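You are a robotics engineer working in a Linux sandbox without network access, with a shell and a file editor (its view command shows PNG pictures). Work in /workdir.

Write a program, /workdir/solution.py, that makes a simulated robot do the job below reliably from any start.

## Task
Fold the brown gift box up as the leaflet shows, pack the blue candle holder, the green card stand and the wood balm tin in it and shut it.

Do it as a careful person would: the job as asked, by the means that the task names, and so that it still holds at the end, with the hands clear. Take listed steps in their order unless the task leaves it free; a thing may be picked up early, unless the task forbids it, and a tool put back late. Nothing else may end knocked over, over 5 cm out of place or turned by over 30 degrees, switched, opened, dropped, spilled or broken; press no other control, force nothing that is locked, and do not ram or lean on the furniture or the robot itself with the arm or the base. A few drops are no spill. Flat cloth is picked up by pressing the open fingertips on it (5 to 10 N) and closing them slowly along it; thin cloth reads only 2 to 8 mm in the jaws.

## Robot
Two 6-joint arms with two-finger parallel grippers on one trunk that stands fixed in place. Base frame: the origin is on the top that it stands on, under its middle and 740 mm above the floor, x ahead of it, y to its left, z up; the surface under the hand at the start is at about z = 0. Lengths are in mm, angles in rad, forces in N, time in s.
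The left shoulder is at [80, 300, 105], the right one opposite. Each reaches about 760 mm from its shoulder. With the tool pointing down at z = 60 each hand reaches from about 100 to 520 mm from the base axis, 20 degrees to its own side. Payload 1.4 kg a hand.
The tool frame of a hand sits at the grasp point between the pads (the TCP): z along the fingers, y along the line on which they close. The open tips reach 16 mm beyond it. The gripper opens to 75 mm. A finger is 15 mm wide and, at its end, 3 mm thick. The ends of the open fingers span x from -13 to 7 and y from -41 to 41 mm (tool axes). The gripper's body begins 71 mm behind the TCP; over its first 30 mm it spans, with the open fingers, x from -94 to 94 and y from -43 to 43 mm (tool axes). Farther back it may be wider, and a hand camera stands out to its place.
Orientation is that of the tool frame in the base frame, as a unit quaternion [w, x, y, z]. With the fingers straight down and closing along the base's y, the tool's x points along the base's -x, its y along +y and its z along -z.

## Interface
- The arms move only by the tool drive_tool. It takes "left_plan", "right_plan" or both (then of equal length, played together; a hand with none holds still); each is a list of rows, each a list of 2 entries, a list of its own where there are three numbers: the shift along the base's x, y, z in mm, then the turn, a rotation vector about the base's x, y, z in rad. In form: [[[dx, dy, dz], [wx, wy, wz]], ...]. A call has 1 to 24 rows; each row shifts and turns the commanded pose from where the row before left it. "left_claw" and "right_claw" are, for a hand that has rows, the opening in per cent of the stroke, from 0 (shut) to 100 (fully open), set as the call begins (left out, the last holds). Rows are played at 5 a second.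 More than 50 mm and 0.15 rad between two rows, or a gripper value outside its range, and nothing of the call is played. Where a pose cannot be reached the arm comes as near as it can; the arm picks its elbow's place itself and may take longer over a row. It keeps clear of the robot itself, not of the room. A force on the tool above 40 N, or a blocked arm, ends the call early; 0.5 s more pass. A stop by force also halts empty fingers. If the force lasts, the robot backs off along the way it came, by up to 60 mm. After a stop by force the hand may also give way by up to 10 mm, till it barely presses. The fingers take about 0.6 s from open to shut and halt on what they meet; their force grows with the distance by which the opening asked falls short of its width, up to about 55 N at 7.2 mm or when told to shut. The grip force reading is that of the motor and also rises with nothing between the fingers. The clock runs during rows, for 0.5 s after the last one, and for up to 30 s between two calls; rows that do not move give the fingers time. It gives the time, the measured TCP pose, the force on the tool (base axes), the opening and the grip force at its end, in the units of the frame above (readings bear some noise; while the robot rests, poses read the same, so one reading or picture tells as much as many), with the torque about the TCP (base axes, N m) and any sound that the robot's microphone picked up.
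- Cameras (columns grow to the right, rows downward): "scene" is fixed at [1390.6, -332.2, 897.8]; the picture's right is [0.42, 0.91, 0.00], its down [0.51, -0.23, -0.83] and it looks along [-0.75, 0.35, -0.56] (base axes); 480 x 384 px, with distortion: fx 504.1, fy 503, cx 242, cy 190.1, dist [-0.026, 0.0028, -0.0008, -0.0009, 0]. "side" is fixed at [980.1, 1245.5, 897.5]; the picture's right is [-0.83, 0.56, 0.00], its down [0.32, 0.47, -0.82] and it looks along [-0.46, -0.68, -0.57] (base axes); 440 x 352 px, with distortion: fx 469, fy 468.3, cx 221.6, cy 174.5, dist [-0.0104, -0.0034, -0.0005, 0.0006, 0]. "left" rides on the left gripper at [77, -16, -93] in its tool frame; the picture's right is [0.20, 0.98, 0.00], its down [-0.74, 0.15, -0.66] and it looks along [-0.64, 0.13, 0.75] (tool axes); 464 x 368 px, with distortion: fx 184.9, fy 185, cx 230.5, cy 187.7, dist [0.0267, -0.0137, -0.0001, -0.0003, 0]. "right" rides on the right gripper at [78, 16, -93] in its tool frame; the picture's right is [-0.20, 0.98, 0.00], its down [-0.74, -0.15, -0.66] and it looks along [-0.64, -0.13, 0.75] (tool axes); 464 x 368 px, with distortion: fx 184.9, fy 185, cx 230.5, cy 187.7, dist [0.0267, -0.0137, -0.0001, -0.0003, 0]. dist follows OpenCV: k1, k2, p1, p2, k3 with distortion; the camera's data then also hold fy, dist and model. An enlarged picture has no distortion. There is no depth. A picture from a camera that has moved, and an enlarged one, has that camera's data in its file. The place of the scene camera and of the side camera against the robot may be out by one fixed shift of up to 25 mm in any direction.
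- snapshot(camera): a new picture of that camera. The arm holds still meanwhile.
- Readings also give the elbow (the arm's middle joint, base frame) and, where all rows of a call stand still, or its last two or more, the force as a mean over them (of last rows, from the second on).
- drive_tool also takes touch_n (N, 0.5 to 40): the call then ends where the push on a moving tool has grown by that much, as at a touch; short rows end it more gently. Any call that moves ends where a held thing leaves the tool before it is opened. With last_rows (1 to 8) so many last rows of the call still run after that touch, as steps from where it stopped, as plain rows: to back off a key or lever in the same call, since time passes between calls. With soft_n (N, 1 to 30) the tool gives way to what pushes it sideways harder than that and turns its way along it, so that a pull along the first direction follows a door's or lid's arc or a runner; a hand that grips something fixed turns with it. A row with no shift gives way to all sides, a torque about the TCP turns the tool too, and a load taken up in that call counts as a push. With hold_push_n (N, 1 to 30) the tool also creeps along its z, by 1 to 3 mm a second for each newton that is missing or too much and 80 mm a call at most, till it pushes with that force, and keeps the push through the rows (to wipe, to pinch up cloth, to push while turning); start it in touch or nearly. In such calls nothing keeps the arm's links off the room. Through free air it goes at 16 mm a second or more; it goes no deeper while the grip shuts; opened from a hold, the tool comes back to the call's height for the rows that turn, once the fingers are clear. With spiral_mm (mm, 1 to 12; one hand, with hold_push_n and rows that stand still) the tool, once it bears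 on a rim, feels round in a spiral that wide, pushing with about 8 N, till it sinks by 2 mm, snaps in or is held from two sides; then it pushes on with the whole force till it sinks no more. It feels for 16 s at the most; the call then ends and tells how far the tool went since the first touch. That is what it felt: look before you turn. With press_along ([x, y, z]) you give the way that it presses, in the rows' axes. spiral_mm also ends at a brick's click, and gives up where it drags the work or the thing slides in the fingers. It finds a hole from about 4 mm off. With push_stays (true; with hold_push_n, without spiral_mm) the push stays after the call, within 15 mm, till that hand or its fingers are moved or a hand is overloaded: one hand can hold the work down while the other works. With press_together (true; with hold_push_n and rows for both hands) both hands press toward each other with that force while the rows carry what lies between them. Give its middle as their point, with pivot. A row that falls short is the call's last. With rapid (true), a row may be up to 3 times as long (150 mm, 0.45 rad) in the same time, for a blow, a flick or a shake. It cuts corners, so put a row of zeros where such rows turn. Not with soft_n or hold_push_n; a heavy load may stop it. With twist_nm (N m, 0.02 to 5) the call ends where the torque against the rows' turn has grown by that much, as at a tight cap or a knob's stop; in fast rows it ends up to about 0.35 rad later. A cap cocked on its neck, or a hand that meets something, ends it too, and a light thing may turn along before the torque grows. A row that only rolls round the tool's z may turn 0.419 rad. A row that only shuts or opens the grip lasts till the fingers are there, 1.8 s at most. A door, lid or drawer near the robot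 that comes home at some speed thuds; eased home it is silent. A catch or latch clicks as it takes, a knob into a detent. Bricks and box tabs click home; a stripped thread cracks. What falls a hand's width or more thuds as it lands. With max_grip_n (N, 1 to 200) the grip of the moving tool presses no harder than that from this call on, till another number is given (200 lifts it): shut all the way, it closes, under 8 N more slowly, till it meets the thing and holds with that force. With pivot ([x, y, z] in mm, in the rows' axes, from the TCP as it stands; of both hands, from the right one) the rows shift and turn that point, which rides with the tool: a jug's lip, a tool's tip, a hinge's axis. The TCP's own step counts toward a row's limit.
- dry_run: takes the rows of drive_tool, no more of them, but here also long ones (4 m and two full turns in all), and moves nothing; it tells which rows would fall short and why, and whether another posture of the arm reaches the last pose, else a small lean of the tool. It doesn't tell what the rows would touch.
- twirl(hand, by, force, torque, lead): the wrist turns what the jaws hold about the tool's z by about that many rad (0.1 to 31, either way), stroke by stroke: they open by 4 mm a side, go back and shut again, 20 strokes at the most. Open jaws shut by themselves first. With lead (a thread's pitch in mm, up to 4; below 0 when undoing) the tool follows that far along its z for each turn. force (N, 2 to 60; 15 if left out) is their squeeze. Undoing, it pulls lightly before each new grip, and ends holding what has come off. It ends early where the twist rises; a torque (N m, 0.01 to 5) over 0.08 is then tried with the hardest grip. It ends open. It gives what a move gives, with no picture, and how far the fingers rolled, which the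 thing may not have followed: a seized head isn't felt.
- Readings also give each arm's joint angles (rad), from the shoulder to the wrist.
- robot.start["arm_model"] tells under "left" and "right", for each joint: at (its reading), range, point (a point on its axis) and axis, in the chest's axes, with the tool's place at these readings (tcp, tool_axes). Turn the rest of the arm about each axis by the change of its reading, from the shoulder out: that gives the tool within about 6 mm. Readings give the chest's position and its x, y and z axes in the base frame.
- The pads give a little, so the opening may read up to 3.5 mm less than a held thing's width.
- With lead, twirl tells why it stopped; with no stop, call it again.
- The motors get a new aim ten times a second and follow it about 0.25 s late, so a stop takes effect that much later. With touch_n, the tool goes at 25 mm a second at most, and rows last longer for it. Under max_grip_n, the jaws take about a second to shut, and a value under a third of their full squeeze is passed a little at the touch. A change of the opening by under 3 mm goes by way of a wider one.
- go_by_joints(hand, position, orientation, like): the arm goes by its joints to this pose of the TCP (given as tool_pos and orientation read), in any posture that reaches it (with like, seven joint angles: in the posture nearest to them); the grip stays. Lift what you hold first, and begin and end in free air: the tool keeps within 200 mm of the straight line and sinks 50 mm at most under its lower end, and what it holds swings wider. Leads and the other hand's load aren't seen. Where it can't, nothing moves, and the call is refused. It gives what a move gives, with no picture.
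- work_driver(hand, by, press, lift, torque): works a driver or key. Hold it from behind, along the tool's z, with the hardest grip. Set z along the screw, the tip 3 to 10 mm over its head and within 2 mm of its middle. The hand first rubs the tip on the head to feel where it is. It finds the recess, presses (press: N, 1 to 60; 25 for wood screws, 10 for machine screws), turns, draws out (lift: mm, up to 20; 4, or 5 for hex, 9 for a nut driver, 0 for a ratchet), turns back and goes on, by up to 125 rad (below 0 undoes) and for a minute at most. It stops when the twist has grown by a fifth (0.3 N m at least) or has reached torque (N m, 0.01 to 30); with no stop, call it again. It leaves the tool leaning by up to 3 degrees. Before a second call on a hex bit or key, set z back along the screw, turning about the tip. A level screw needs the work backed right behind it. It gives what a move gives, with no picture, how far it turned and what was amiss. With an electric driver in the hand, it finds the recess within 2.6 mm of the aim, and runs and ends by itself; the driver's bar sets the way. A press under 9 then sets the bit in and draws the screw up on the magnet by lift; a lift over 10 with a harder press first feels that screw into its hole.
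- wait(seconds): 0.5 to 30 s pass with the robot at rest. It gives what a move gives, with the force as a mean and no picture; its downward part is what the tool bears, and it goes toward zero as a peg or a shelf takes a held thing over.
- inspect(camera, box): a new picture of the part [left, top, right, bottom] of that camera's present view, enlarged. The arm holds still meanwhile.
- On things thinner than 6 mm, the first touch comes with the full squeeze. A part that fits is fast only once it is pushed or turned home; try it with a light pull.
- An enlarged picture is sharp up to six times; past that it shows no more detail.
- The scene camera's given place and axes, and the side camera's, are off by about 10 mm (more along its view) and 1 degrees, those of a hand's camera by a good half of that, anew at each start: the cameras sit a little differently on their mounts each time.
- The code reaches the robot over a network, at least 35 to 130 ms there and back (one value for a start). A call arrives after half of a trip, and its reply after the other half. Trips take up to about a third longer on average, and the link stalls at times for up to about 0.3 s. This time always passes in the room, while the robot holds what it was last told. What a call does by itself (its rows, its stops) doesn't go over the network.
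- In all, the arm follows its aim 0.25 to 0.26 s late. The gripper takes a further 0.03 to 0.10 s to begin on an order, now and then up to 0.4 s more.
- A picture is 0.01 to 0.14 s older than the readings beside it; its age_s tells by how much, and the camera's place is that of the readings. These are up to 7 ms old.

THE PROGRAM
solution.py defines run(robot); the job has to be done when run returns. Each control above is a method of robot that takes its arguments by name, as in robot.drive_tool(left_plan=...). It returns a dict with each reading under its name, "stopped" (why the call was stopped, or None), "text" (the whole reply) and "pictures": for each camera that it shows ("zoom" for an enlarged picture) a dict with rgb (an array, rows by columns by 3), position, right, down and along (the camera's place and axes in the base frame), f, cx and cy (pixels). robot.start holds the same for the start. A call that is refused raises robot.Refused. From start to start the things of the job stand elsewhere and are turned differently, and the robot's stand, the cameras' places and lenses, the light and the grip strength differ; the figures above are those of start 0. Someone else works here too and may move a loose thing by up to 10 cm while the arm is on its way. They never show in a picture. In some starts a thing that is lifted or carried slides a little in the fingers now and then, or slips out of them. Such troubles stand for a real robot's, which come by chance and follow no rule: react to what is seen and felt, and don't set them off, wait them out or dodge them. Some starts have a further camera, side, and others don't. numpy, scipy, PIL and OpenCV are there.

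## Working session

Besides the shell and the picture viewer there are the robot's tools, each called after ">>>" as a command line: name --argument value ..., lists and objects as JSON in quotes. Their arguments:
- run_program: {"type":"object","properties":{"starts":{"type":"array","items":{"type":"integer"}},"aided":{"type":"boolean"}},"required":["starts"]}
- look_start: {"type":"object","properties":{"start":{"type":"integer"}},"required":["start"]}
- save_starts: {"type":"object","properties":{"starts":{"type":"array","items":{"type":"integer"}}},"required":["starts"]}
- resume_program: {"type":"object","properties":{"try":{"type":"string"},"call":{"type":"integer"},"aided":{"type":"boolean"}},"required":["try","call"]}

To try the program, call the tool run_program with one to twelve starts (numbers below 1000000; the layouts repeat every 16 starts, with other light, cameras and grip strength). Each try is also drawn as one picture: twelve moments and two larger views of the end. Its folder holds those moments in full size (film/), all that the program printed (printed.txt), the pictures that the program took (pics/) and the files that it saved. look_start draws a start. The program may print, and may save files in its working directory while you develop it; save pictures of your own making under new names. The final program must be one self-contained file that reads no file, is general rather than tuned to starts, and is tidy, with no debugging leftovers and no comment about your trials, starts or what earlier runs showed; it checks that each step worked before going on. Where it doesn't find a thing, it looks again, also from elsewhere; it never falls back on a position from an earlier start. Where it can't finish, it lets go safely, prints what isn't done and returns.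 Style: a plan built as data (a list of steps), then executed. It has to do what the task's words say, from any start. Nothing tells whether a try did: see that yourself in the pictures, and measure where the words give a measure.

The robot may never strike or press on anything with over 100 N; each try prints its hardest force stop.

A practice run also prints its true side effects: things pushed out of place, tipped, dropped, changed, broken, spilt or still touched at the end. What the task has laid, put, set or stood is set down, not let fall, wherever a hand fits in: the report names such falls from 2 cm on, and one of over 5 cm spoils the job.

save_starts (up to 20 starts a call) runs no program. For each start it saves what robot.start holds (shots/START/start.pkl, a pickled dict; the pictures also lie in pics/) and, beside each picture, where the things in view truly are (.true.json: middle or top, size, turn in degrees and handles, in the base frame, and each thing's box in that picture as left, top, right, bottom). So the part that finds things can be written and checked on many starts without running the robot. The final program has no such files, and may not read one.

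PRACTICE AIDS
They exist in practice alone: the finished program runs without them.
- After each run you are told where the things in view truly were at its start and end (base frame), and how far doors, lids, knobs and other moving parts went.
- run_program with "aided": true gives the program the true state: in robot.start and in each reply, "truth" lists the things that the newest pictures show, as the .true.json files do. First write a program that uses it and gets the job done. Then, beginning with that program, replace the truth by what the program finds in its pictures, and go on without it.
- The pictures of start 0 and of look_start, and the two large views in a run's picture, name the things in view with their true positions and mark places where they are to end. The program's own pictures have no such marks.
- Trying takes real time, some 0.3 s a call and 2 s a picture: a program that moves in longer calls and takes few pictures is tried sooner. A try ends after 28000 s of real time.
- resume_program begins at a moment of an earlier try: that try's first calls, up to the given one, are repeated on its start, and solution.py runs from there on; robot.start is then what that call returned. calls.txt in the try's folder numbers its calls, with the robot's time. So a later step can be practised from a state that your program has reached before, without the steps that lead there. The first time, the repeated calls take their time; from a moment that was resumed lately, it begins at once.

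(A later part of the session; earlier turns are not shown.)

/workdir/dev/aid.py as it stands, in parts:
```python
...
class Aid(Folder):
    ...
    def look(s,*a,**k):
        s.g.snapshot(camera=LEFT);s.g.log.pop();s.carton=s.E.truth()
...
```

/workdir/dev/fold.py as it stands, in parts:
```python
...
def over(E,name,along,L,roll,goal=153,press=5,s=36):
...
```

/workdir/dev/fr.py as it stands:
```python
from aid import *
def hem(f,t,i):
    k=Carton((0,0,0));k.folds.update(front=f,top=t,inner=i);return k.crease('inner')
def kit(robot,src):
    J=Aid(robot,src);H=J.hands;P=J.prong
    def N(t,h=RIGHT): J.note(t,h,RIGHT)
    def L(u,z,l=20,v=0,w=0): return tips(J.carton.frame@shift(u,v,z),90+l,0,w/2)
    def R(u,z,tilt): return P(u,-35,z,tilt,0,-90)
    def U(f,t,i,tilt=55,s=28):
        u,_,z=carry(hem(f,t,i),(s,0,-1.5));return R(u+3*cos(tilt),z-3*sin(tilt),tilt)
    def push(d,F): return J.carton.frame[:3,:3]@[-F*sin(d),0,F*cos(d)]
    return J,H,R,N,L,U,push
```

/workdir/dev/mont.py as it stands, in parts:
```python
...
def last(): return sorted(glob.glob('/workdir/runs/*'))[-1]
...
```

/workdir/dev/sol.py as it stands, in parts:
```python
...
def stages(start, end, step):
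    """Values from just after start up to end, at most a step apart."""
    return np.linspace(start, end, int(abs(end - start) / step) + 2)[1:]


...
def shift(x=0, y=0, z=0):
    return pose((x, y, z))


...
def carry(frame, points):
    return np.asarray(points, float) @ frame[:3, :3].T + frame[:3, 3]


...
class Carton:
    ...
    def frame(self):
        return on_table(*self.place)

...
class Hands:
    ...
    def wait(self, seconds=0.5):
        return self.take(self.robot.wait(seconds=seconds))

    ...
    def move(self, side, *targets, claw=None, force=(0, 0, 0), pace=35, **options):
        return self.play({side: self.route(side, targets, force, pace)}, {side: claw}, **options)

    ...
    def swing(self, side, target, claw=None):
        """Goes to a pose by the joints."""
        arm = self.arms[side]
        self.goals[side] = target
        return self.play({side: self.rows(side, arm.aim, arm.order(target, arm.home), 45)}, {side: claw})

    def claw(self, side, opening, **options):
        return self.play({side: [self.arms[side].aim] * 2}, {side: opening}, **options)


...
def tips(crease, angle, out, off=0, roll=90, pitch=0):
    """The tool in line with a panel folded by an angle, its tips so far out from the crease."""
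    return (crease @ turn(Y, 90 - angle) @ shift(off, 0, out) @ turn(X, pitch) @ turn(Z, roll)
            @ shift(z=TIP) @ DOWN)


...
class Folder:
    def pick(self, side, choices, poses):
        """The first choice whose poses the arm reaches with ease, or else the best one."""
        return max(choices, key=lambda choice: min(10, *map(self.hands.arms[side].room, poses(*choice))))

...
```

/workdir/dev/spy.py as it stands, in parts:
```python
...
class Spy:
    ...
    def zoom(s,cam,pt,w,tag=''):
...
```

View /workdir/pics/m0.png

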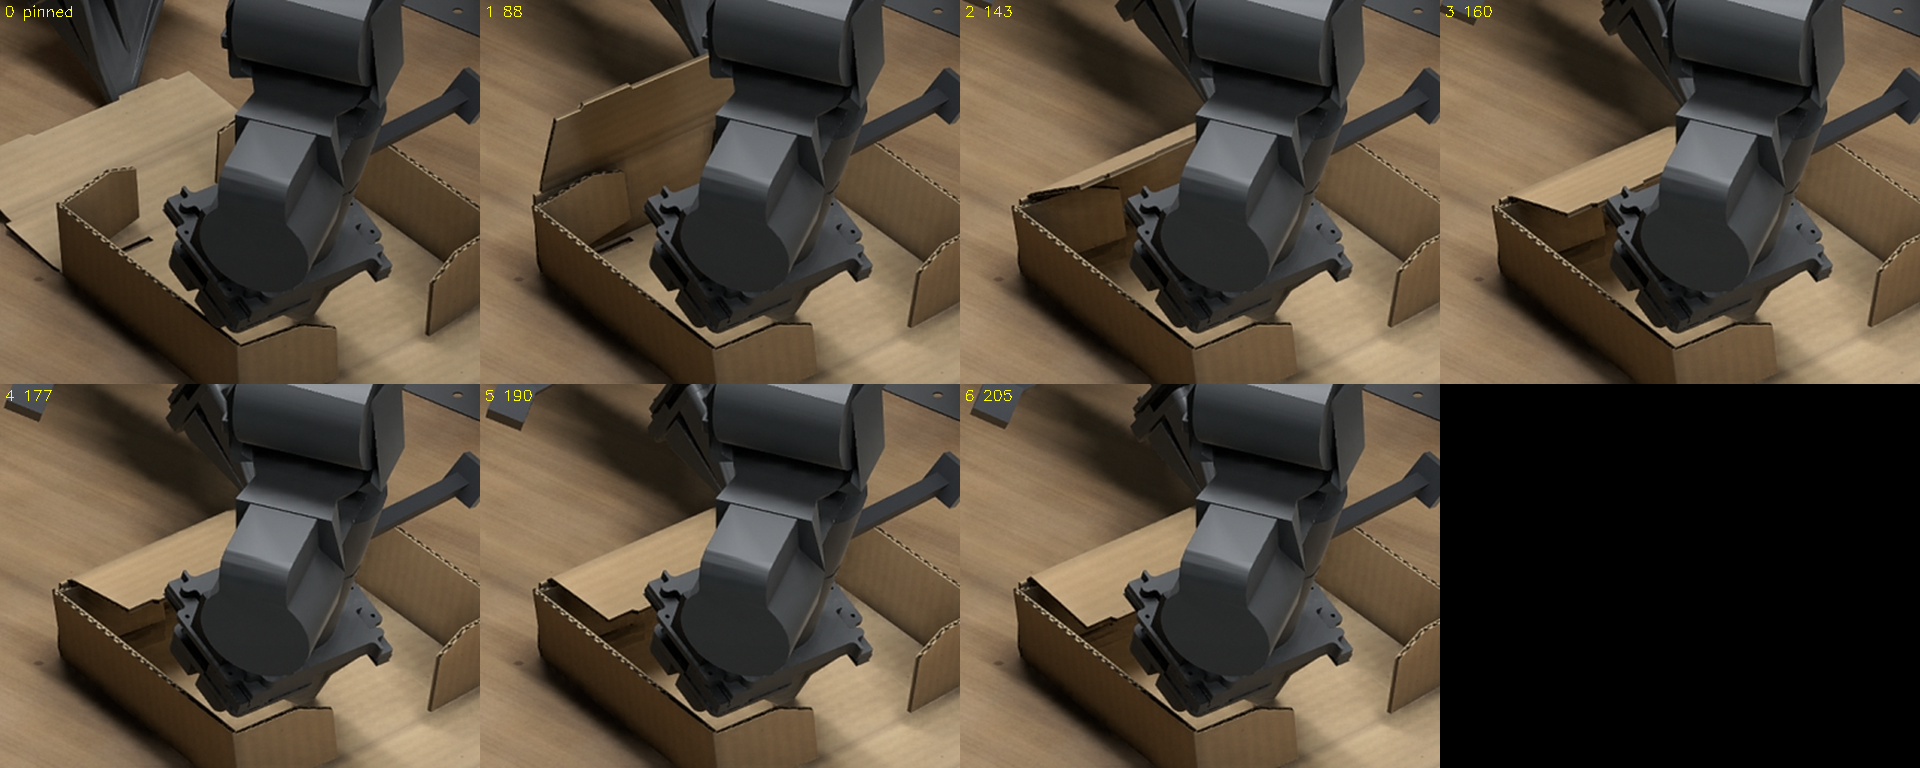

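```bash
cd /workdir
cat > solution.py <<'E'
import sys; sys.path.insert(0,'/workdir/dev')
from fr import *
@guarded
def run(robot):
    J,H,R,N0,L,U,push=kit(robot,'042_start5')
    def N(t,h=RIGHT): J.g.tag=t;J.zoom((0,0,30),300,('side',));N0(t,h);J.g.log.pop()
    H.swing(LEFT,L(-30,70),claw=0);H.move(LEFT,L(-30,9));H.move(LEFT,L(-30,4),force=J.carton.frame[:3,:3]@(2,0,-22),pace=4);J.look()
    H.move(RIGHT,*[(U(f,7,7,50),push(f+14,1.5)) for f in stages(0,88,10)],pace=12)
    H.move(RIGHT,(U(91,22,12),push(140,4)),(U(91,42,10),push(165,4)),pace=8);N('143')
    def E(z,r=None): return tips(J.carton.frame@shift(-87,0,z),90,0,0,roll if r is None else r)@shift(2)
    roll,=J.pick(LEFT,[(0,),(180,)],lambda r:[E(40,r)])
    H.move(LEFT,L(-30,9),L(-30,75));J.look()
    H.swing(LEFT,E(75),claw=75);H.move(LEFT,E(50));H.move(LEFT,E(41),force=(0,0,-20),pace=4);N('ears',LEFT);J.look()
    H.move(RIGHT,(U(89,18,8),push(130,2)),pace=8);N('eased')
    H.move(RIGHT,(U(90,42,10),push(165,4)),(U(90,60,10,55),push(175,5)),pace=8);N('160')
    H.move(RIGHT,(U(89,78,10,55),push(180,5)),pace=8);N('177')
    H.move(RIGHT,(U(89,85,20,55),push(180,6)),pace=8);N('194')
    H.move(LEFT,E(75));N('off ears');J.look()
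    H.swing(LEFT,L(0,85,20,25,56),claw=56);H.move(LEFT,L(39,64,15,25,56));H.move(LEFT,L(39,41,15,25,56),force=(0,0,-6),pace=6);N('took',LEFT)
    H.move(RIGHT,H.goals[RIGHT]@shift(z=-150));N('alone',LEFT)
    for i,l,w,h in((25,5,56,0),(40,0,45,0),(52,0,36,0),(64,0,27,0),(76,0,18,0)):
        u,_,z=carry(hem(89,88,i),(36,0,-1.5));H.move(LEFT,L(u,z,l,25,w),claw=w,force=(0,0,-4),pace=6);N(f'{i}',LEFT)
    H.move(LEFT,L(74,15,0,25,9),claw=0,max_grip_n=200);H.wait();N('shut',LEFT)
    H.claw(LEFT,30);H.move(LEFT,L(64,70,0,25,30));N('off',LEFT)
E
```

```text
(no output)
```

>>> resume_program --try "042_start5" --call 210 --aided true

```text
start 5: the program ran to its end; ended at 292 s after 67 calls; force stops 0; side effects: carton inner is still touched; picture: runs/045_start5/film.png
truly, at the start (base frame, mm): brown gift box middle [338.0, 247.0, 2.0], turned 113.0 degrees; blue candle holder middle [324.0, -17.0, 14.0], turned 84.0 degrees; brown gift box inside top [336.0, 246.0, 3.0], turned 113.0 degrees; green card stand middle [409.0, -26.0, 14.0], turned 84.0 degrees; wood balm tin middle [494.0, -34.0, 14.0], turned 84.0 degrees; folded green t-shirt middle [455.0, -245.0, 31.0], turned 91.0 degrees; brown gift box front wall middle [436.0, 288.0, 2.0], turned to -0.0 degrees (shut 90.0, open 0.0); folded green t-shirt middle [445.0, -249.0, 10.0], turned 89.0 degrees; brown gift box wall top middle [462.0, 299.0, 2.0], turned to -0.0 degrees (shut 90.0, open 0.0); brown gift box inner wall middle [487.0, 309.0, 2.0], turned to 0.0 degrees (shut 90.0, open 0.0); brown gift box right front ear middle [394.0, 391.0, 2.0], turned to -0.0 degrees (shut 90.0, open 0.0); brown gift box right side middle [295.0, 349.0, 2.0], turned to 0.0 degrees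 (shut 90.0, open 0.0); brown gift box left front ear middle [480.0, 186.0, 2.0], turned to -0.0 degrees (shut 90.0, open 0.0); brown gift box left side middle [381.0, 144.0, 2.0], turned to 0.0 degrees (shut 90.0, open 0.0); blue t-shirt middle [208.0, -283.0, 31.0], its own corners (two of the hem, then the upper outer ends) [[285.0, -276.0, 1.0], [213.0, -286.0, 1.0], [157.0, -182.0, 1.0], [262.0, -358.0, 1.0]], the middle of its top edge [123.0, -259.0, 5.0], 20% lying open; brown gift box back wall middle [240.0, 205.0, 2.0], turned to -0.0 degrees (shut 90.0, open 0.0)
truly, at the end (base frame, mm): brown gift box middle [379.0, 354.0, 2.0], turned -17.0 degrees; blue candle holder middle [324.0, -17.0, 14.0], turned 84.0 degrees; brown gift box inside top [379.0, 355.0, 3.0], turned -17.0 degrees; green card stand middle [409.0, -26.0, 14.0], turned 84.0 degrees; wood balm tin middle [494.0, -34.0, 14.0], turned 84.0 degrees; brown gift box inner wall middle [346.0, 247.0, 72.0], turned to 11.1 degrees (shut 90.0, open 0.0); brown gift box wall top middle [346.0, 247.0, 45.0], turned to 24.5 degrees (shut 90.0, open 0.0); brown gift box right front ear middle [415.0, 255.0, 32.0], turned to 78.8 degrees (shut 90.0, open 0.0); brown gift box front wall middle [350.0, 262.0, 22.0], turned to 54.0 degrees (shut 90.0, open 0.0); brown gift box left front ear middle [297.0, 293.0, 29.0], turned to 83.2 degrees (shut 90.0, open 0.0); brown gift box right side middle [467.0, 326.0, 26.0], turned to 77.7 degrees (shut 90.0, open 0.0); brown gift box left side middle [294.0, 380.0, 26.0], turned to 84.1 degrees (shut 90.0, open 0.0); brown gift box right back ear middle [471.0, 420.0, 31.0], turned to 62.6 degrees (shut 90.0, open 0.0); brown gift box left back ear middle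 [344.0, 459.0, 28.0], turned to 64.2 degrees (shut 90.0, open 0.0); brown gift box back wall middle [411.0, 455.0, 2.0], turned to -0.0 degrees (shut 90.0, open 0.0); grey order tray middle [409.0, -26.0, 6.0], turned 84.0 degrees
truly, parts that move: brown gift box front wall turns from 90 (shut) to 0 (open) degrees: -0 at the start, -0 to 92.5 on the way, 54 at the end; brown gift box wall top turns from 90 (shut) to 0 (open) degrees: -0 at the start, -0 to 90.1 on the way, 24.5 at the end; brown gift box inner wall turns from 90 (shut) to 0 (open) degrees: 0 at the start, 0 to 32.2 on the way, 11.1 at the end; brown gift box right front ear turns from 90 (shut) to 0 (open) degrees: -0 at the start, -0 to 106.5 on the way, 78.8 at the end; brown gift box right side turns from 90 (shut) to 0 (open) degrees: 0 at the start, 0 to 92 on the way, 77.7 at the end; brown gift box left front ear turns from 90 (shut) to 0 (open) degrees: -0 at the start, -0 to 107.4 on the way, 83.2 at the end; brown gift box left side turns from 90 (shut) to 0 (open) degrees: 0 at the start, 0 to 89.2 on the way, 84.1 at the end; brown gift box back wall turns from 90 (shut) to 0 (open) degrees: -0 at the start, -4.1 to 0.9 on the way, -0 at the end
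```

```bash
cd /workdir; ./o : 4 1
```

```text
== runs/045_start5
143 t257 r lag 3 0 -6 F 7 -0 4 o0 | 371 331 -105 t0 be+=79 be-=79 front=92 fe+=106 fe-=107 inner=13 side+=82 side-=82 top=40
ears t265 l lag -9 -0 -6 F -3 -4 24 o74 | 372 333 -105 t0 be+=60 be-=64 front=91 fe+=92 fe-=90 inner=11 side+=92 side-=89 top=43
eased t266 r lag -1 2 -4 F -3 -0 1 o0 | 372 333 -105 t1 front=88 inner=5 top=28
160 t269 r lag 4 0 -8 F 5 -0 5 o0 | 372 333 -105 t0 front=90 inner=13 top=67
177 t270 r lag 0 1 -2 F 1 1 7 o0 | 372 333 -105 t0 inner=18 top=71
194 t271 r lag -2 0 -2 F 4 -1 8 o0 | 372 333 -105 t0 fe+=90 inner=32 top=73
off ears t273 r lag 0 1 -6 F 0 -0 6 o0 | 372 332 -105 t0 be+=62 inner=28 side+=89 top=86
took t279 l lag -2 6 -3 F 0 0 1 o56 | 372 332 -105 t0 inner=24 top=90
alone t281 l lag 1 5 -2 F 2 2 2 o56 | 368 323 -105 t0 front=76 fe+=88 fe-=88 inner=15 side+=86 top=69
25 t282 l lag 5 2 -1 F 0 0 2 o56 | 371 347 -105 t0 front=47 fe+=83 fe-=84 inner=13 top=53
40 t283 l lag 3 3 -1 F 1 1 2 o45 | 374 359 -105 t0 front=43 side-=87 top=51
52 t284 l lag 3 2 -1 F 0 -0 2 o36 | 377 363 -106 t1 fe+=81 side+=85
64 t285 l lag 3 2 2 F 0 4 12 o27 | 377 361 -106 t13 back=-2 front=61 fe+=84 side+=82 side-=85
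76 t286 l lag 1 2 4 F 1 1 16 o20 | 374 350 -106 t32 front=84 fe+=88 fe-=89 inner=10 side+=80 top=49
shut t289 l lag -18 2 11 F -4 -0 20 o5 | 377 360 -107 t8 back=-4 front=90 inner=7 top=2
off t292 l lag 1 0 0 F 0 -1 -1 o30 | 379 354 -107 t0 back=-0 front=54 fe+=79 fe-=83 inner=11 side+=78 top=24
real 88
```

View /workdir/pics/m0.png

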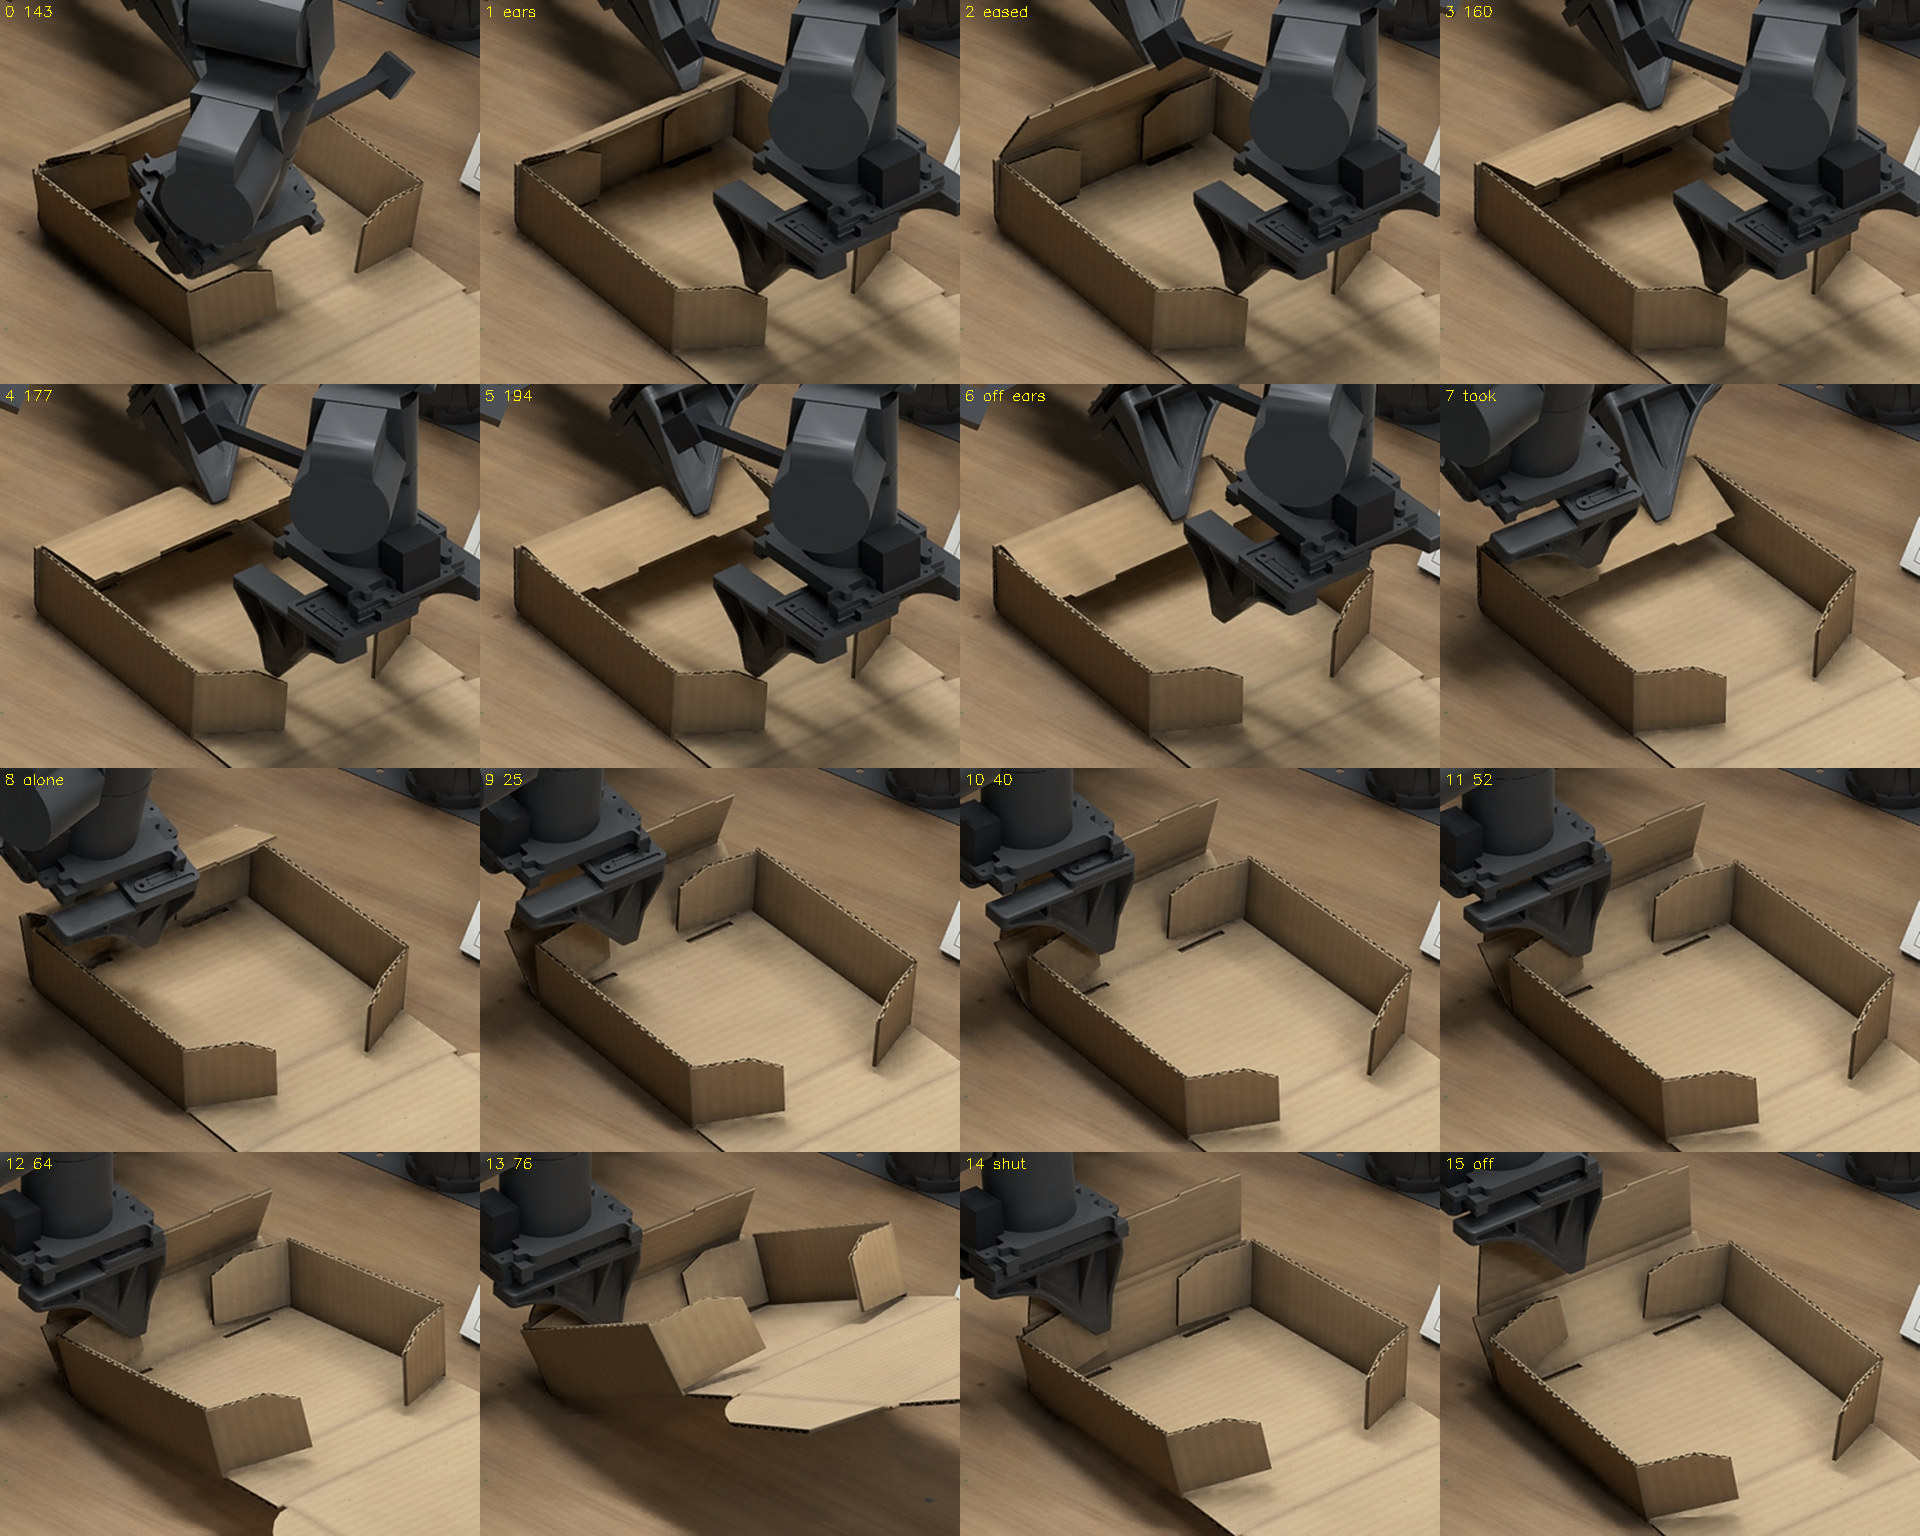

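```bash
cd /workdir
grep -n "27[1-4]\." runs/045_start5/calls.txt | cut -c1-90
```

```text
240:240 271.3 s drive_tool
241:241 271.4 s inspect
242:242 271.5 s snapshot
243:243 272.7 s drive_tool
244:244 272.7 s inspect
245:245 272.8 s snapshot
246:246 272.9 s snapshot
```

```bash
cd /workdir; cat > solution.py <<'E'
import sys; sys.path.insert(0,'/workdir/dev')
from fr import *
@guarded
def run(robot):
    J,H,R,N0,L,U,push=kit(robot,'045_start5')
    def N(t,h=LEFT): J.g.tag=t;J.zoom((50,10,30),200,('side',));N0(t,h);J.g.log.pop()
    v=30
    H.swing(LEFT,L(0,85,10,v,48),claw=48);H.move(LEFT,L(47,60,3,v,48));H.move(LEFT,L(47,41,3,v,48),force=(0,0,-6),pace=6);N('took')
    H.move(LEFT,L(50,35,0,v,36),force=(0,0,-6),pace=6,claw=36);N('38')
    H.move(RIGHT,H.goals[RIGHT]@shift(z=-150));N('alone')
    for i in (50,60,70,80):
        u,_,z=carry(hem(89,88,i),(31,0,-1.5));w=85-u;H.move(LEFT,L(u,z,0,v,w),claw=w,force=(0,0,-4),pace=6);N(f'{i}')
    H.move(LEFT,L(74,20,0,v,9),claw=0,max_grip_n=200);H.wait();N('shut')
    H.move(LEFT,L(74,20,0,v,9),force=(0,0,-15));N('down')
    H.claw(LEFT,30);N('open');H.move(LEFT,L(64,70,0,v,30));N('off')
E
```

```text
(no output)
```

>>> resume_program --try "045_start5" --call 246 --aided true

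```text
start 5: the program ran to its end; ended at 294 s after 40 calls; force stops 0; side effects: none; picture: runs/046_start5/film.png
truly, at the start (base frame, mm): brown gift box middle [338.0, 247.0, 2.0], turned 113.0 degrees; blue candle holder middle [324.0, -17.0, 14.0], turned 84.0 degrees; brown gift box inside top [336.0, 246.0, 3.0], turned 113.0 degrees; green card stand middle [409.0, -26.0, 14.0], turned 84.0 degrees; wood balm tin middle [494.0, -34.0, 14.0], turned 84.0 degrees; folded green t-shirt middle [455.0, -245.0, 31.0], turned 91.0 degrees; brown gift box front wall middle [436.0, 288.0, 2.0], turned to -0.0 degrees (shut 90.0, open 0.0); folded green t-shirt middle [445.0, -249.0, 10.0], turned 89.0 degrees; brown gift box wall top middle [462.0, 299.0, 2.0], turned to -0.0 degrees (shut 90.0, open 0.0); brown gift box inner wall middle [487.0, 309.0, 2.0], turned to 0.0 degrees (shut 90.0, open 0.0); brown gift box right front ear middle [394.0, 391.0, 2.0], turned to -0.0 degrees (shut 90.0, open 0.0); brown gift box right side middle [295.0, 349.0, 2.0], turned to 0.0 degrees (shut 90.0, open 0.0); brown gift box left front ear middle [480.0, 186.0, 2.0], turned to -0.0 degrees (shut 90.0, open 0.0); brown gift box left side middle [381.0, 144.0, 2.0], turned to 0.0 degrees (shut 90.0, open 0.0); blue t-shirt middle [208.0, -283.0, 31.0], its own corners (two of the hem, then the upper outer ends) [[285.0, -276.0, 1.0], [213.0, -286.0, 1.0], [157.0, -182.0, 1.0], [262.0, -358.0, 1.0]], the middle of its top edge [123.0, -259.0, 5.0], 20% lying open; brown gift box back wall middle [240.0, 205.0, 2.0], turned to -0.0 degrees (shut 90.0, open 0.0)
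truly, at the end (base frame, mm): brown gift box middle [373.0, 339.0, 2.0], turned -16.0 degrees; blue candle holder middle [324.0, -17.0, 14.0], turned 84.0 degrees; brown gift box inside top [374.0, 340.0, 3.0], turned -16.0 degrees; green card stand middle [409.0, -26.0, 14.0], turned 84.0 degrees; wood balm tin middle [494.0, -34.0, 14.0], turned 84.0 degrees; brown gift box wall top middle [351.0, 263.0, 52.0], turned to 70.2 degrees (shut 90.0, open 0.0); brown gift box right front ear middle [407.0, 247.0, 27.0], turned to 89.6 degrees (shut 90.0, open 0.0); brown gift box inner wall middle [352.0, 268.0, 29.0], turned to 106.4 degrees (shut 90.0, open 0.0); brown gift box front wall middle [350.0, 260.0, 26.0], turned to 89.6 degrees (shut 90.0, open 0.0); brown gift box right side middle [457.0, 314.0, 26.0], turned to 88.4 degrees (shut 90.0, open 0.0); brown gift box left side middle [290.0, 363.0, 26.0], turned to 89.7 degrees (shut 90.0, open 0.0); brown gift box right back ear middle [459.0, 408.0, 27.0], turned to 62.6 degrees (shut 90.0, open 0.0); brown gift box left back ear middle [339.0, 443.0, 26.0], turned to 64.2 degrees (shut 90.0, open 0.0); brown gift box back wall middle [403.0, 441.0, 2.0], turned to -0.0 degrees (shut 90.0, open 0.0); grey order tray middle [409.0, -26.0, 6.0], turned 84.0 degrees; brown gift box lid middle [431.0, 538.0, 2.0], turned to 0.0 degrees (shut 90.0, open 0.0)
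truly, parts that move: brown gift box front wall turns from 90 (shut) to 0 (open) degrees: -0 at the start, -0 to 92.5 on the way, 89.6 at the end; brown gift box wall top turns from 90 (shut) to 0 (open) degrees: -0 at the start, -0 to 97.6 on the way, 70.2 at the end; brown gift box inner wall turns from 90 (shut) to 0 (open) degrees: 0 at the start, 0 to 106.4 on the way, 106.4 at the end; brown gift box right front ear turns from 90 (shut) to 0 (open) degrees: -0 at the start, -0 to 106.5 on the way, 89.6 at the end; brown gift box right side turns from 90 (shut) to 0 (open) degrees: 0 at the start, 0 to 92 on the way, 88.4 at the end; brown gift box left front ear turns from 90 (shut) to 0 (open) degrees: -0 at the start, -0 to 107.4 on the way, 89.5 at the end; brown gift box left side turns from 90 (shut) to 0 (open) degrees: 0 at the start, 0 to 90 on the way, 89.7 at the end; brown gift box back wall turns from 90 (shut) to 0 (open) degrees: -0 at the start, -0 to 0.9 on the way, -0 at the end
```

```bash
cd /workdir; ./o : 4 .8
```

```text
== runs/046_start5
took t279 l lag 1 4 -1 F -1 1 2 o47 | 372 332 -105 t0 be+=62 be-=64 front=89 fe+=90 fe-=90 inner=23 side+=89 side-=89 top=91
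38 t281 l lag 2 3 -1 F -0 1 3 o36 | 373 330 -107 t0 inner=26 top=96
alone t283 l lag 2 3 -1 F 1 0 4 o36 | 371 329 -105 t0 
50 t284 l lag 2 3 3 F 1 2 8 o32 | 372 330 -106 t0 inner=31
60 t285 l lag 2 2 1 F 0 -2 8 o26 | 371 330 -106 t0 inner=41
70 t286 l lag 2 2 0 F -1 -2 4 o26 | 372 331 -106 t0 inner=53
80 t288 l lag 0 2 1 F -0 2 8 o19 | 372 333 -106 t0 inner=68 top=93
shut t290 l lag -3 1 3 F 0 1 4 o15 | 372 334 -106 t0 inner=89 top=78
down t290 l lag -3 1 0 F 1 4 22 o15 | 372 334 -106 t0 inner=92
open t293 l lag -6 -0 3 F 0 0 1 o30 | 373 339 -106 t0 inner=106 top=70
off t294 l lag -1 3 2 F 0 0 -2 o30 | 373 339 -106 t0 
real 67
```

View /workdir/pics/m0.png

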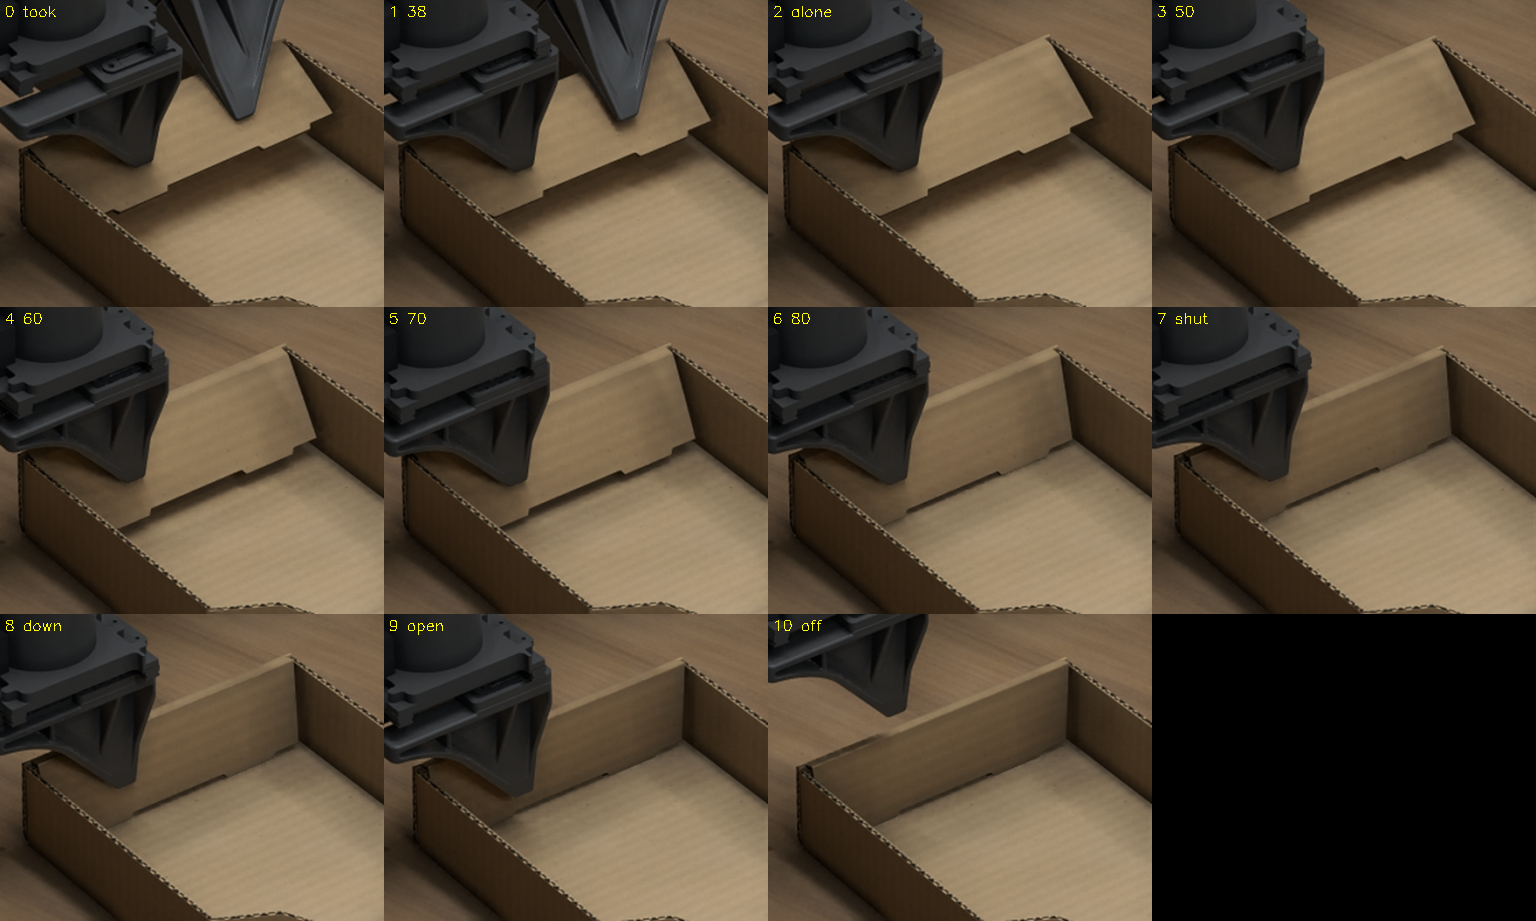

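```bash
cd /workdir
tail -4 runs/046_start5/calls.txt; cat > solution.py <<'E'
import sys; sys.path.insert(0,'/workdir/dev')
from fr import *
@guarded
def run(robot):
    J,H,R,N0,L,U,push=kit(robot,'046_start5')
    def N(t,h=LEFT): J.g.tag=t;J.zoom((75,-50,20),110,('side',));N0(t,h);J.g.log.pop()
    N('before');J.g.p(robot.start.keys())
    H.move(LEFT,L(75,66,0,0),claw=0);H.move(LEFT,L(75,56,0,0))
    for F in (5,12,25):
        H.move(LEFT,L(75,52,0,0),force=(0,0,-F),pace=4);N(f'{F}')
    J.g.p([l for l in J.g.last['text'].split('\n') if not l.startswith(('left','right','chest'))])
    H.move(LEFT,L(75,75,0,0));H.wait(2);N('off')
E
```

```text
283 292.7 s snapshot
284 293.9 s drive_tool
285 293.9 s inspect
286 294.0 s snapshot
```

>>> resume_program --try "046_start5" --call 286 --aided true

```text
start 5: the program ran to its end; ended at 305 s after 21 calls; force stops 0; side effects: none; picture: runs/047_start5/film.png
truly, at the start (base frame, mm): brown gift box middle [338.0, 247.0, 2.0], turned 113.0 degrees; blue candle holder middle [324.0, -17.0, 14.0], turned 84.0 degrees; brown gift box inside top [336.0, 246.0, 3.0], turned 113.0 degrees; green card stand middle [409.0, -26.0, 14.0], turned 84.0 degrees; wood balm tin middle [494.0, -34.0, 14.0], turned 84.0 degrees; folded green t-shirt middle [455.0, -245.0, 31.0], turned 91.0 degrees; brown gift box front wall middle [436.0, 288.0, 2.0], turned to -0.0 degrees (shut 90.0, open 0.0); folded green t-shirt middle [445.0, -249.0, 10.0], turned 89.0 degrees; brown gift box wall top middle [462.0, 299.0, 2.0], turned to -0.0 degrees (shut 90.0, open 0.0); brown gift box inner wall middle [487.0, 309.0, 2.0], turned to 0.0 degrees (shut 90.0, open 0.0); brown gift box right front ear middle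 [394.0, 391.0, 2.0], turned to -0.0 degrees (shut 90.0, open 0.0); brown gift box right side middle [295.0, 349.0, 2.0], turned to 0.0 degrees (shut 90.0, open 0.0); brown gift box left front ear middle [480.0, 186.0, 2.0], turned to -0.0 degrees (shut 90.0, open 0.0); brown gift box left side middle [381.0, 144.0, 2.0], turned to 0.0 degrees (shut 90.0, open 0.0); blue t-shirt middle [208.0, -283.0, 31.0], its own corners (two of the hem, then the upper outer ends) [[285.0, -276.0, 1.0], [213.0, -286.0, 1.0], [157.0, -182.0, 1.0], [262.0, -358.0, 1.0]], the middle of its top edge [123.0, -259.0, 5.0], 20% lying open; brown gift box back wall middle [240.0, 205.0, 2.0], turned to -0.0 degrees (shut 90.0, open 0.0)
truly, at the end (base frame, mm): brown gift box middle [373.0, 339.0, 2.0], turned -16.0 degrees; blue candle holder middle [324.0, -17.0, 14.0], turned 84.0 degrees; brown gift box inside top [374.0, 340.0, 3.0], turned -16.0 degrees; green card stand middle [409.0, -26.0, 14.0], turned 84.0 degrees; wood balm tin middle [494.0, -34.0, 14.0], turned 84.0 degrees; brown gift box wall top middle [351.0, 263.0, 52.0], turned to 70.4 degrees (shut 90.0, open 0.0); brown gift box inner wall middle [352.0, 268.0, 29.0], turned to 105.8 degrees (shut 90.0, open 0.0); brown gift box front wall middle [350.0, 260.0, 26.0], turned to 89.5 degrees (shut 90.0, open 0.0); brown gift box right side middle [457.0, 314.0, 26.0], turned to 88.3 degrees (shut 90.0, open 0.0); brown gift box left side middle [290.0, 363.0, 26.0], turned to 89.7 degrees (shut 90.0, open 0.0); brown gift box right back ear middle [459.0, 408.0, 27.0], turned to 62.7 degrees (shut 90.0, open 0.0); brown gift box left back ear middle [339.0, 443.0, 26.0], turned to 64.2 degrees (shut 90.0, open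 0.0); brown gift box back wall middle [403.0, 441.0, 2.0], turned to -0.0 degrees (shut 90.0, open 0.0); grey order tray middle [409.0, -26.0, 6.0], turned 84.0 degrees; brown gift box lid middle [431.0, 538.0, 2.0], turned to 0.0 degrees (shut 90.0, open 0.0); brown gift box right lid wing middle [529.0, 513.0, 2.0], turned to 0.3 degrees (shut 90.0, open 0.0)
truly, parts that move: brown gift box front wall turns from 90 (shut) to 0 (open) degrees: -0 at the start, -0 to 89.7 on the way, 89.5 at the end; brown gift box wall top turns from 90 (shut) to 0 (open) degrees: -0 at the start, -0 to 97.6 on the way, 70.4 at the end; brown gift box inner wall turns from 90 (shut) to 0 (open) degrees: 0 at the start, 0 to 106.4 on the way, 105.8 at the end; brown gift box right front ear turns from 90 (shut) to 0 (open) degrees: -0 at the start, -0 to -0 on the way, -0 at the end; brown gift box right side turns from 90 (shut) to 0 (open) degrees: 0 at the start, 0 to 90 on the way, 88.3 at the end; brown gift box left front ear turns from 90 (shut) to 0 (open) degrees: -0 at the start, -0 to -0 on the way, -0 at the end; brown gift box left side turns from 90 (shut) to 0 (open) degrees: 0 at the start, 0 to 90 on the way, 89.7 at the end; brown gift box back wall turns from 90 (shut) to 0 (open) degrees: -0 at the start, -0 to 0.4 on the way, -0 at the end
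```

```bash
cd /workdir; ./o 0,3,4 3 1
```

```text
== runs/047_start5
before t295 l lag -1 3 2 F 0 -0 -1 o30 | 373 339 -106 t0 be+=63 be-=64 front=90 fe+=90 fe-=90 inner=106 side+=88 side-=90 top=70
dict_keys(['stopped', 'text', 't', 'left_tool_pos', 'left_orientation', 'left_contact_force', 'left_wrist_torque', 'left_opening', 'left_gripper_force', 'left_joint angles', 'left_elbow', 'right_tool_pos', 'right_orientation', 'right_contact_force', 'right_wrist_torque', 'right_opening', 'right_gripper_force', 'right_joint angles', 'right_elbow', 'chest position', 'chest axes', 'taken', 'truth', 'pictures', 'arm_model'])
5 t298 l lag 1 3 1 F -0 1 3 o0 | 373 339 -106 t0 
12 t300 l lag 1 3 0 F -1 3 17 o0 | 373 339 -106 t0 
25 t301 l lag 1 1 -5 F 2 1 28 o0 | 373 339 -106 t0 
['t: 300.9']
off t305 l lag 1 3 0 F 0 1 -2 o0 | 373 339 -106 t0 
real 28
```

View /workdir/pics/m0.png

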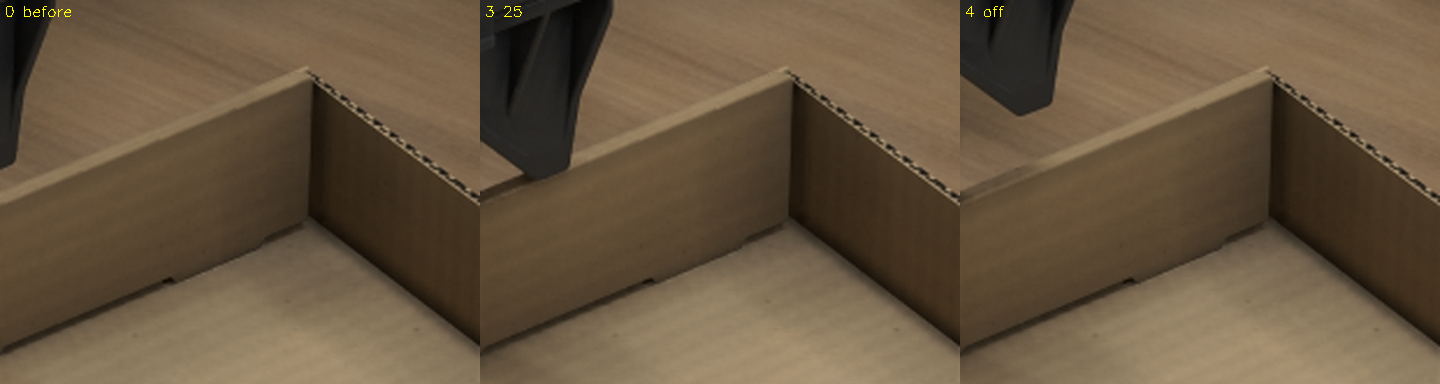

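```bash
cd /workdir; cat > solution.py <<'E'
import sys; sys.path.insert(0,'/workdir/dev')
from fr import *
@guarded
def run(robot):
    J,H,R,N0,L,U,push=kit(robot,'046_start5')
    def N(t,h=LEFT): J.g.tag=t;J.zoom((75,-50,20),110,('side',));N0(t,h);J.g.log.pop()
    def T(): J.g.p([l for l in J.g.last['text'].split('\n') if not l.startswith(('left','right','chest','t:'))])
    H.move(LEFT,L(66,66,0,25,24),claw=24);H.move(LEFT,L(66,10,0,25,24),pace=15)
    H.claw(LEFT,0);T();H.wait();T();N('pinch')
    H.claw(LEFT,24);T();N('open');H.move(LEFT,L(66,66,0,25,24))
    H.move(LEFT,L(75,66,0,0),claw=0);H.move(LEFT,L(75,56,0,0))
    for F in (15,):
        H.move(LEFT,L(75,52,0,0),force=(0,0,-F),pace=4);T();N(f'{F}')
    H.move(LEFT,L(75,75,0,0));H.wait(2);N('off')
E
```

```text
(no output)
```

>>> resume_program --try "046_start5" --call 286 --aided true

```text
start 5: the program ran to its end; ended at 310 s after 23 calls; force stops 0; side effects: none; picture: runs/048_start5/film.png
truly, at the start (base frame, mm): brown gift box middle [338.0, 247.0, 2.0], turned 113.0 degrees; blue candle holder middle [324.0, -17.0, 14.0], turned 84.0 degrees; brown gift box inside top [336.0, 246.0, 3.0], turned 113.0 degrees; green card stand middle [409.0, -26.0, 14.0], turned 84.0 degrees; wood balm tin middle [494.0, -34.0, 14.0], turned 84.0 degrees; folded green t-shirt middle [455.0, -245.0, 31.0], turned 91.0 degrees; brown gift box front wall middle [436.0, 288.0, 2.0], turned to -0.0 degrees (shut 90.0, open 0.0); folded green t-shirt middle [445.0, -249.0, 10.0], turned 89.0 degrees; brown gift box wall top middle [462.0, 299.0, 2.0], turned to -0.0 degrees (shut 90.0, open 0.0); brown gift box inner wall middle [487.0, 309.0, 2.0], turned to 0.0 degrees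 (shut 90.0, open 0.0); brown gift box right front ear middle [394.0, 391.0, 2.0], turned to -0.0 degrees (shut 90.0, open 0.0); brown gift box right side middle [295.0, 349.0, 2.0], turned to 0.0 degrees (shut 90.0, open 0.0); brown gift box left front ear middle [480.0, 186.0, 2.0], turned to -0.0 degrees (shut 90.0, open 0.0); brown gift box left side middle [381.0, 144.0, 2.0], turned to 0.0 degrees (shut 90.0, open 0.0); blue t-shirt middle [208.0, -283.0, 31.0], its own corners (two of the hem, then the upper outer ends) [[285.0, -276.0, 1.0], [213.0, -286.0, 1.0], [157.0, -182.0, 1.0], [262.0, -358.0, 1.0]], the middle of its top edge [123.0, -259.0, 5.0], 20% lying open; brown gift box back wall middle [240.0, 205.0, 2.0], turned to -0.0 degrees (shut 90.0, open 0.0)
truly, at the end (base frame, mm): brown gift box middle [374.0, 338.0, 2.0], turned -17.0 degrees; blue candle holder middle [324.0, -17.0, 14.0], turned 84.0 degrees; brown gift box inside top [374.0, 340.0, 3.0], turned -17.0 degrees; green card stand middle [409.0, -26.0, 14.0], turned 84.0 degrees; wood balm tin middle [494.0, -34.0, 14.0], turned 84.0 degrees; brown gift box wall top middle [351.0, 263.0, 52.0], turned to 69.7 degrees (shut 90.0, open 0.0); brown gift box inner wall middle [352.0, 267.0, 29.0], turned to 108.5 degrees (shut 90.0, open 0.0); brown gift box front wall middle [350.0, 260.0, 26.0], turned to 89.8 degrees (shut 90.0, open 0.0); brown gift box left front ear middle [296.0, 280.0, 26.0], turned to 89.6 degrees (shut 90.0, open 0.0); brown gift box right side middle [457.0, 313.0, 26.0], turned to 88.4 degrees (shut 90.0, open 0.0); brown gift box left side middle [291.0, 364.0, 26.0], turned to 89.7 degrees (shut 90.0, open 0.0); brown gift box right back ear middle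 [460.0, 407.0, 27.0], turned to 62.7 degrees (shut 90.0, open 0.0); brown gift box left back ear middle [341.0, 443.0, 26.0], turned to 64.2 degrees (shut 90.0, open 0.0); brown gift box back wall middle [405.0, 440.0, 2.0], turned to -0.1 degrees (shut 90.0, open 0.0); grey order tray middle [409.0, -26.0, 6.0], turned 84.0 degrees; brown gift box lid middle [434.0, 536.0, 2.0], turned to 0.1 degrees (shut 90.0, open 0.0)
truly, parts that move: brown gift box front wall turns from 90 (shut) to 0 (open) degrees: -0 at the start, -0 to 90 on the way, 89.8 at the end; brown gift box wall top turns from 90 (shut) to 0 (open) degrees: -0 at the start, -0 to 71.3 on the way, 69.7 at the end; brown gift box inner wall turns from 90 (shut) to 0 (open) degrees: 0 at the start, 0 to 108.9 on the way, 108.5 at the end; brown gift box right front ear turns from 90 (shut) to 0 (open) degrees: -0 at the start, -0 to -0 on the way, -0 at the end; brown gift box right side turns from 90 (shut) to 0 (open) degrees: 0 at the start, 0 to 88.4 on the way, 88.4 at the end; brown gift box left front ear turns from 90 (shut) to 0 (open) degrees: -0 at the start, -0 to 89.6 on the way, 89.6 at the end; brown gift box left side turns from 90 (shut) to 0 (open) degrees: 0 at the start, 0 to 89.7 on the way, 89.7 at the end; brown gift box back wall turns from 90 (shut) to 0 (open) degrees: -0 at the start, -0.8 to -0 on the way, -0.1 at the end
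```

```bash
cd /workdir; ./o 0,2,3 3 1
```

```text
== runs/048_start5
[]
[]
pinch t300 l lag 2 0 2 F -0 1 3 o9 | 374 339 -107 t1 be+=63 be-=64 front=90 fe+=90 fe-=90 inner=109 side+=88 side-=90 top=71
[]
open t302 l lag 2 0 2 F -0 1 1 o25 | 374 338 -107 t0 
[]
15 t306 l lag 1 2 -2 F -1 -1 15 o0 | 374 338 -107 t0 top=70
off t310 l lag 2 1 2 F -1 1 -1 o0 | 374 338 -107 t0 
real 40
```

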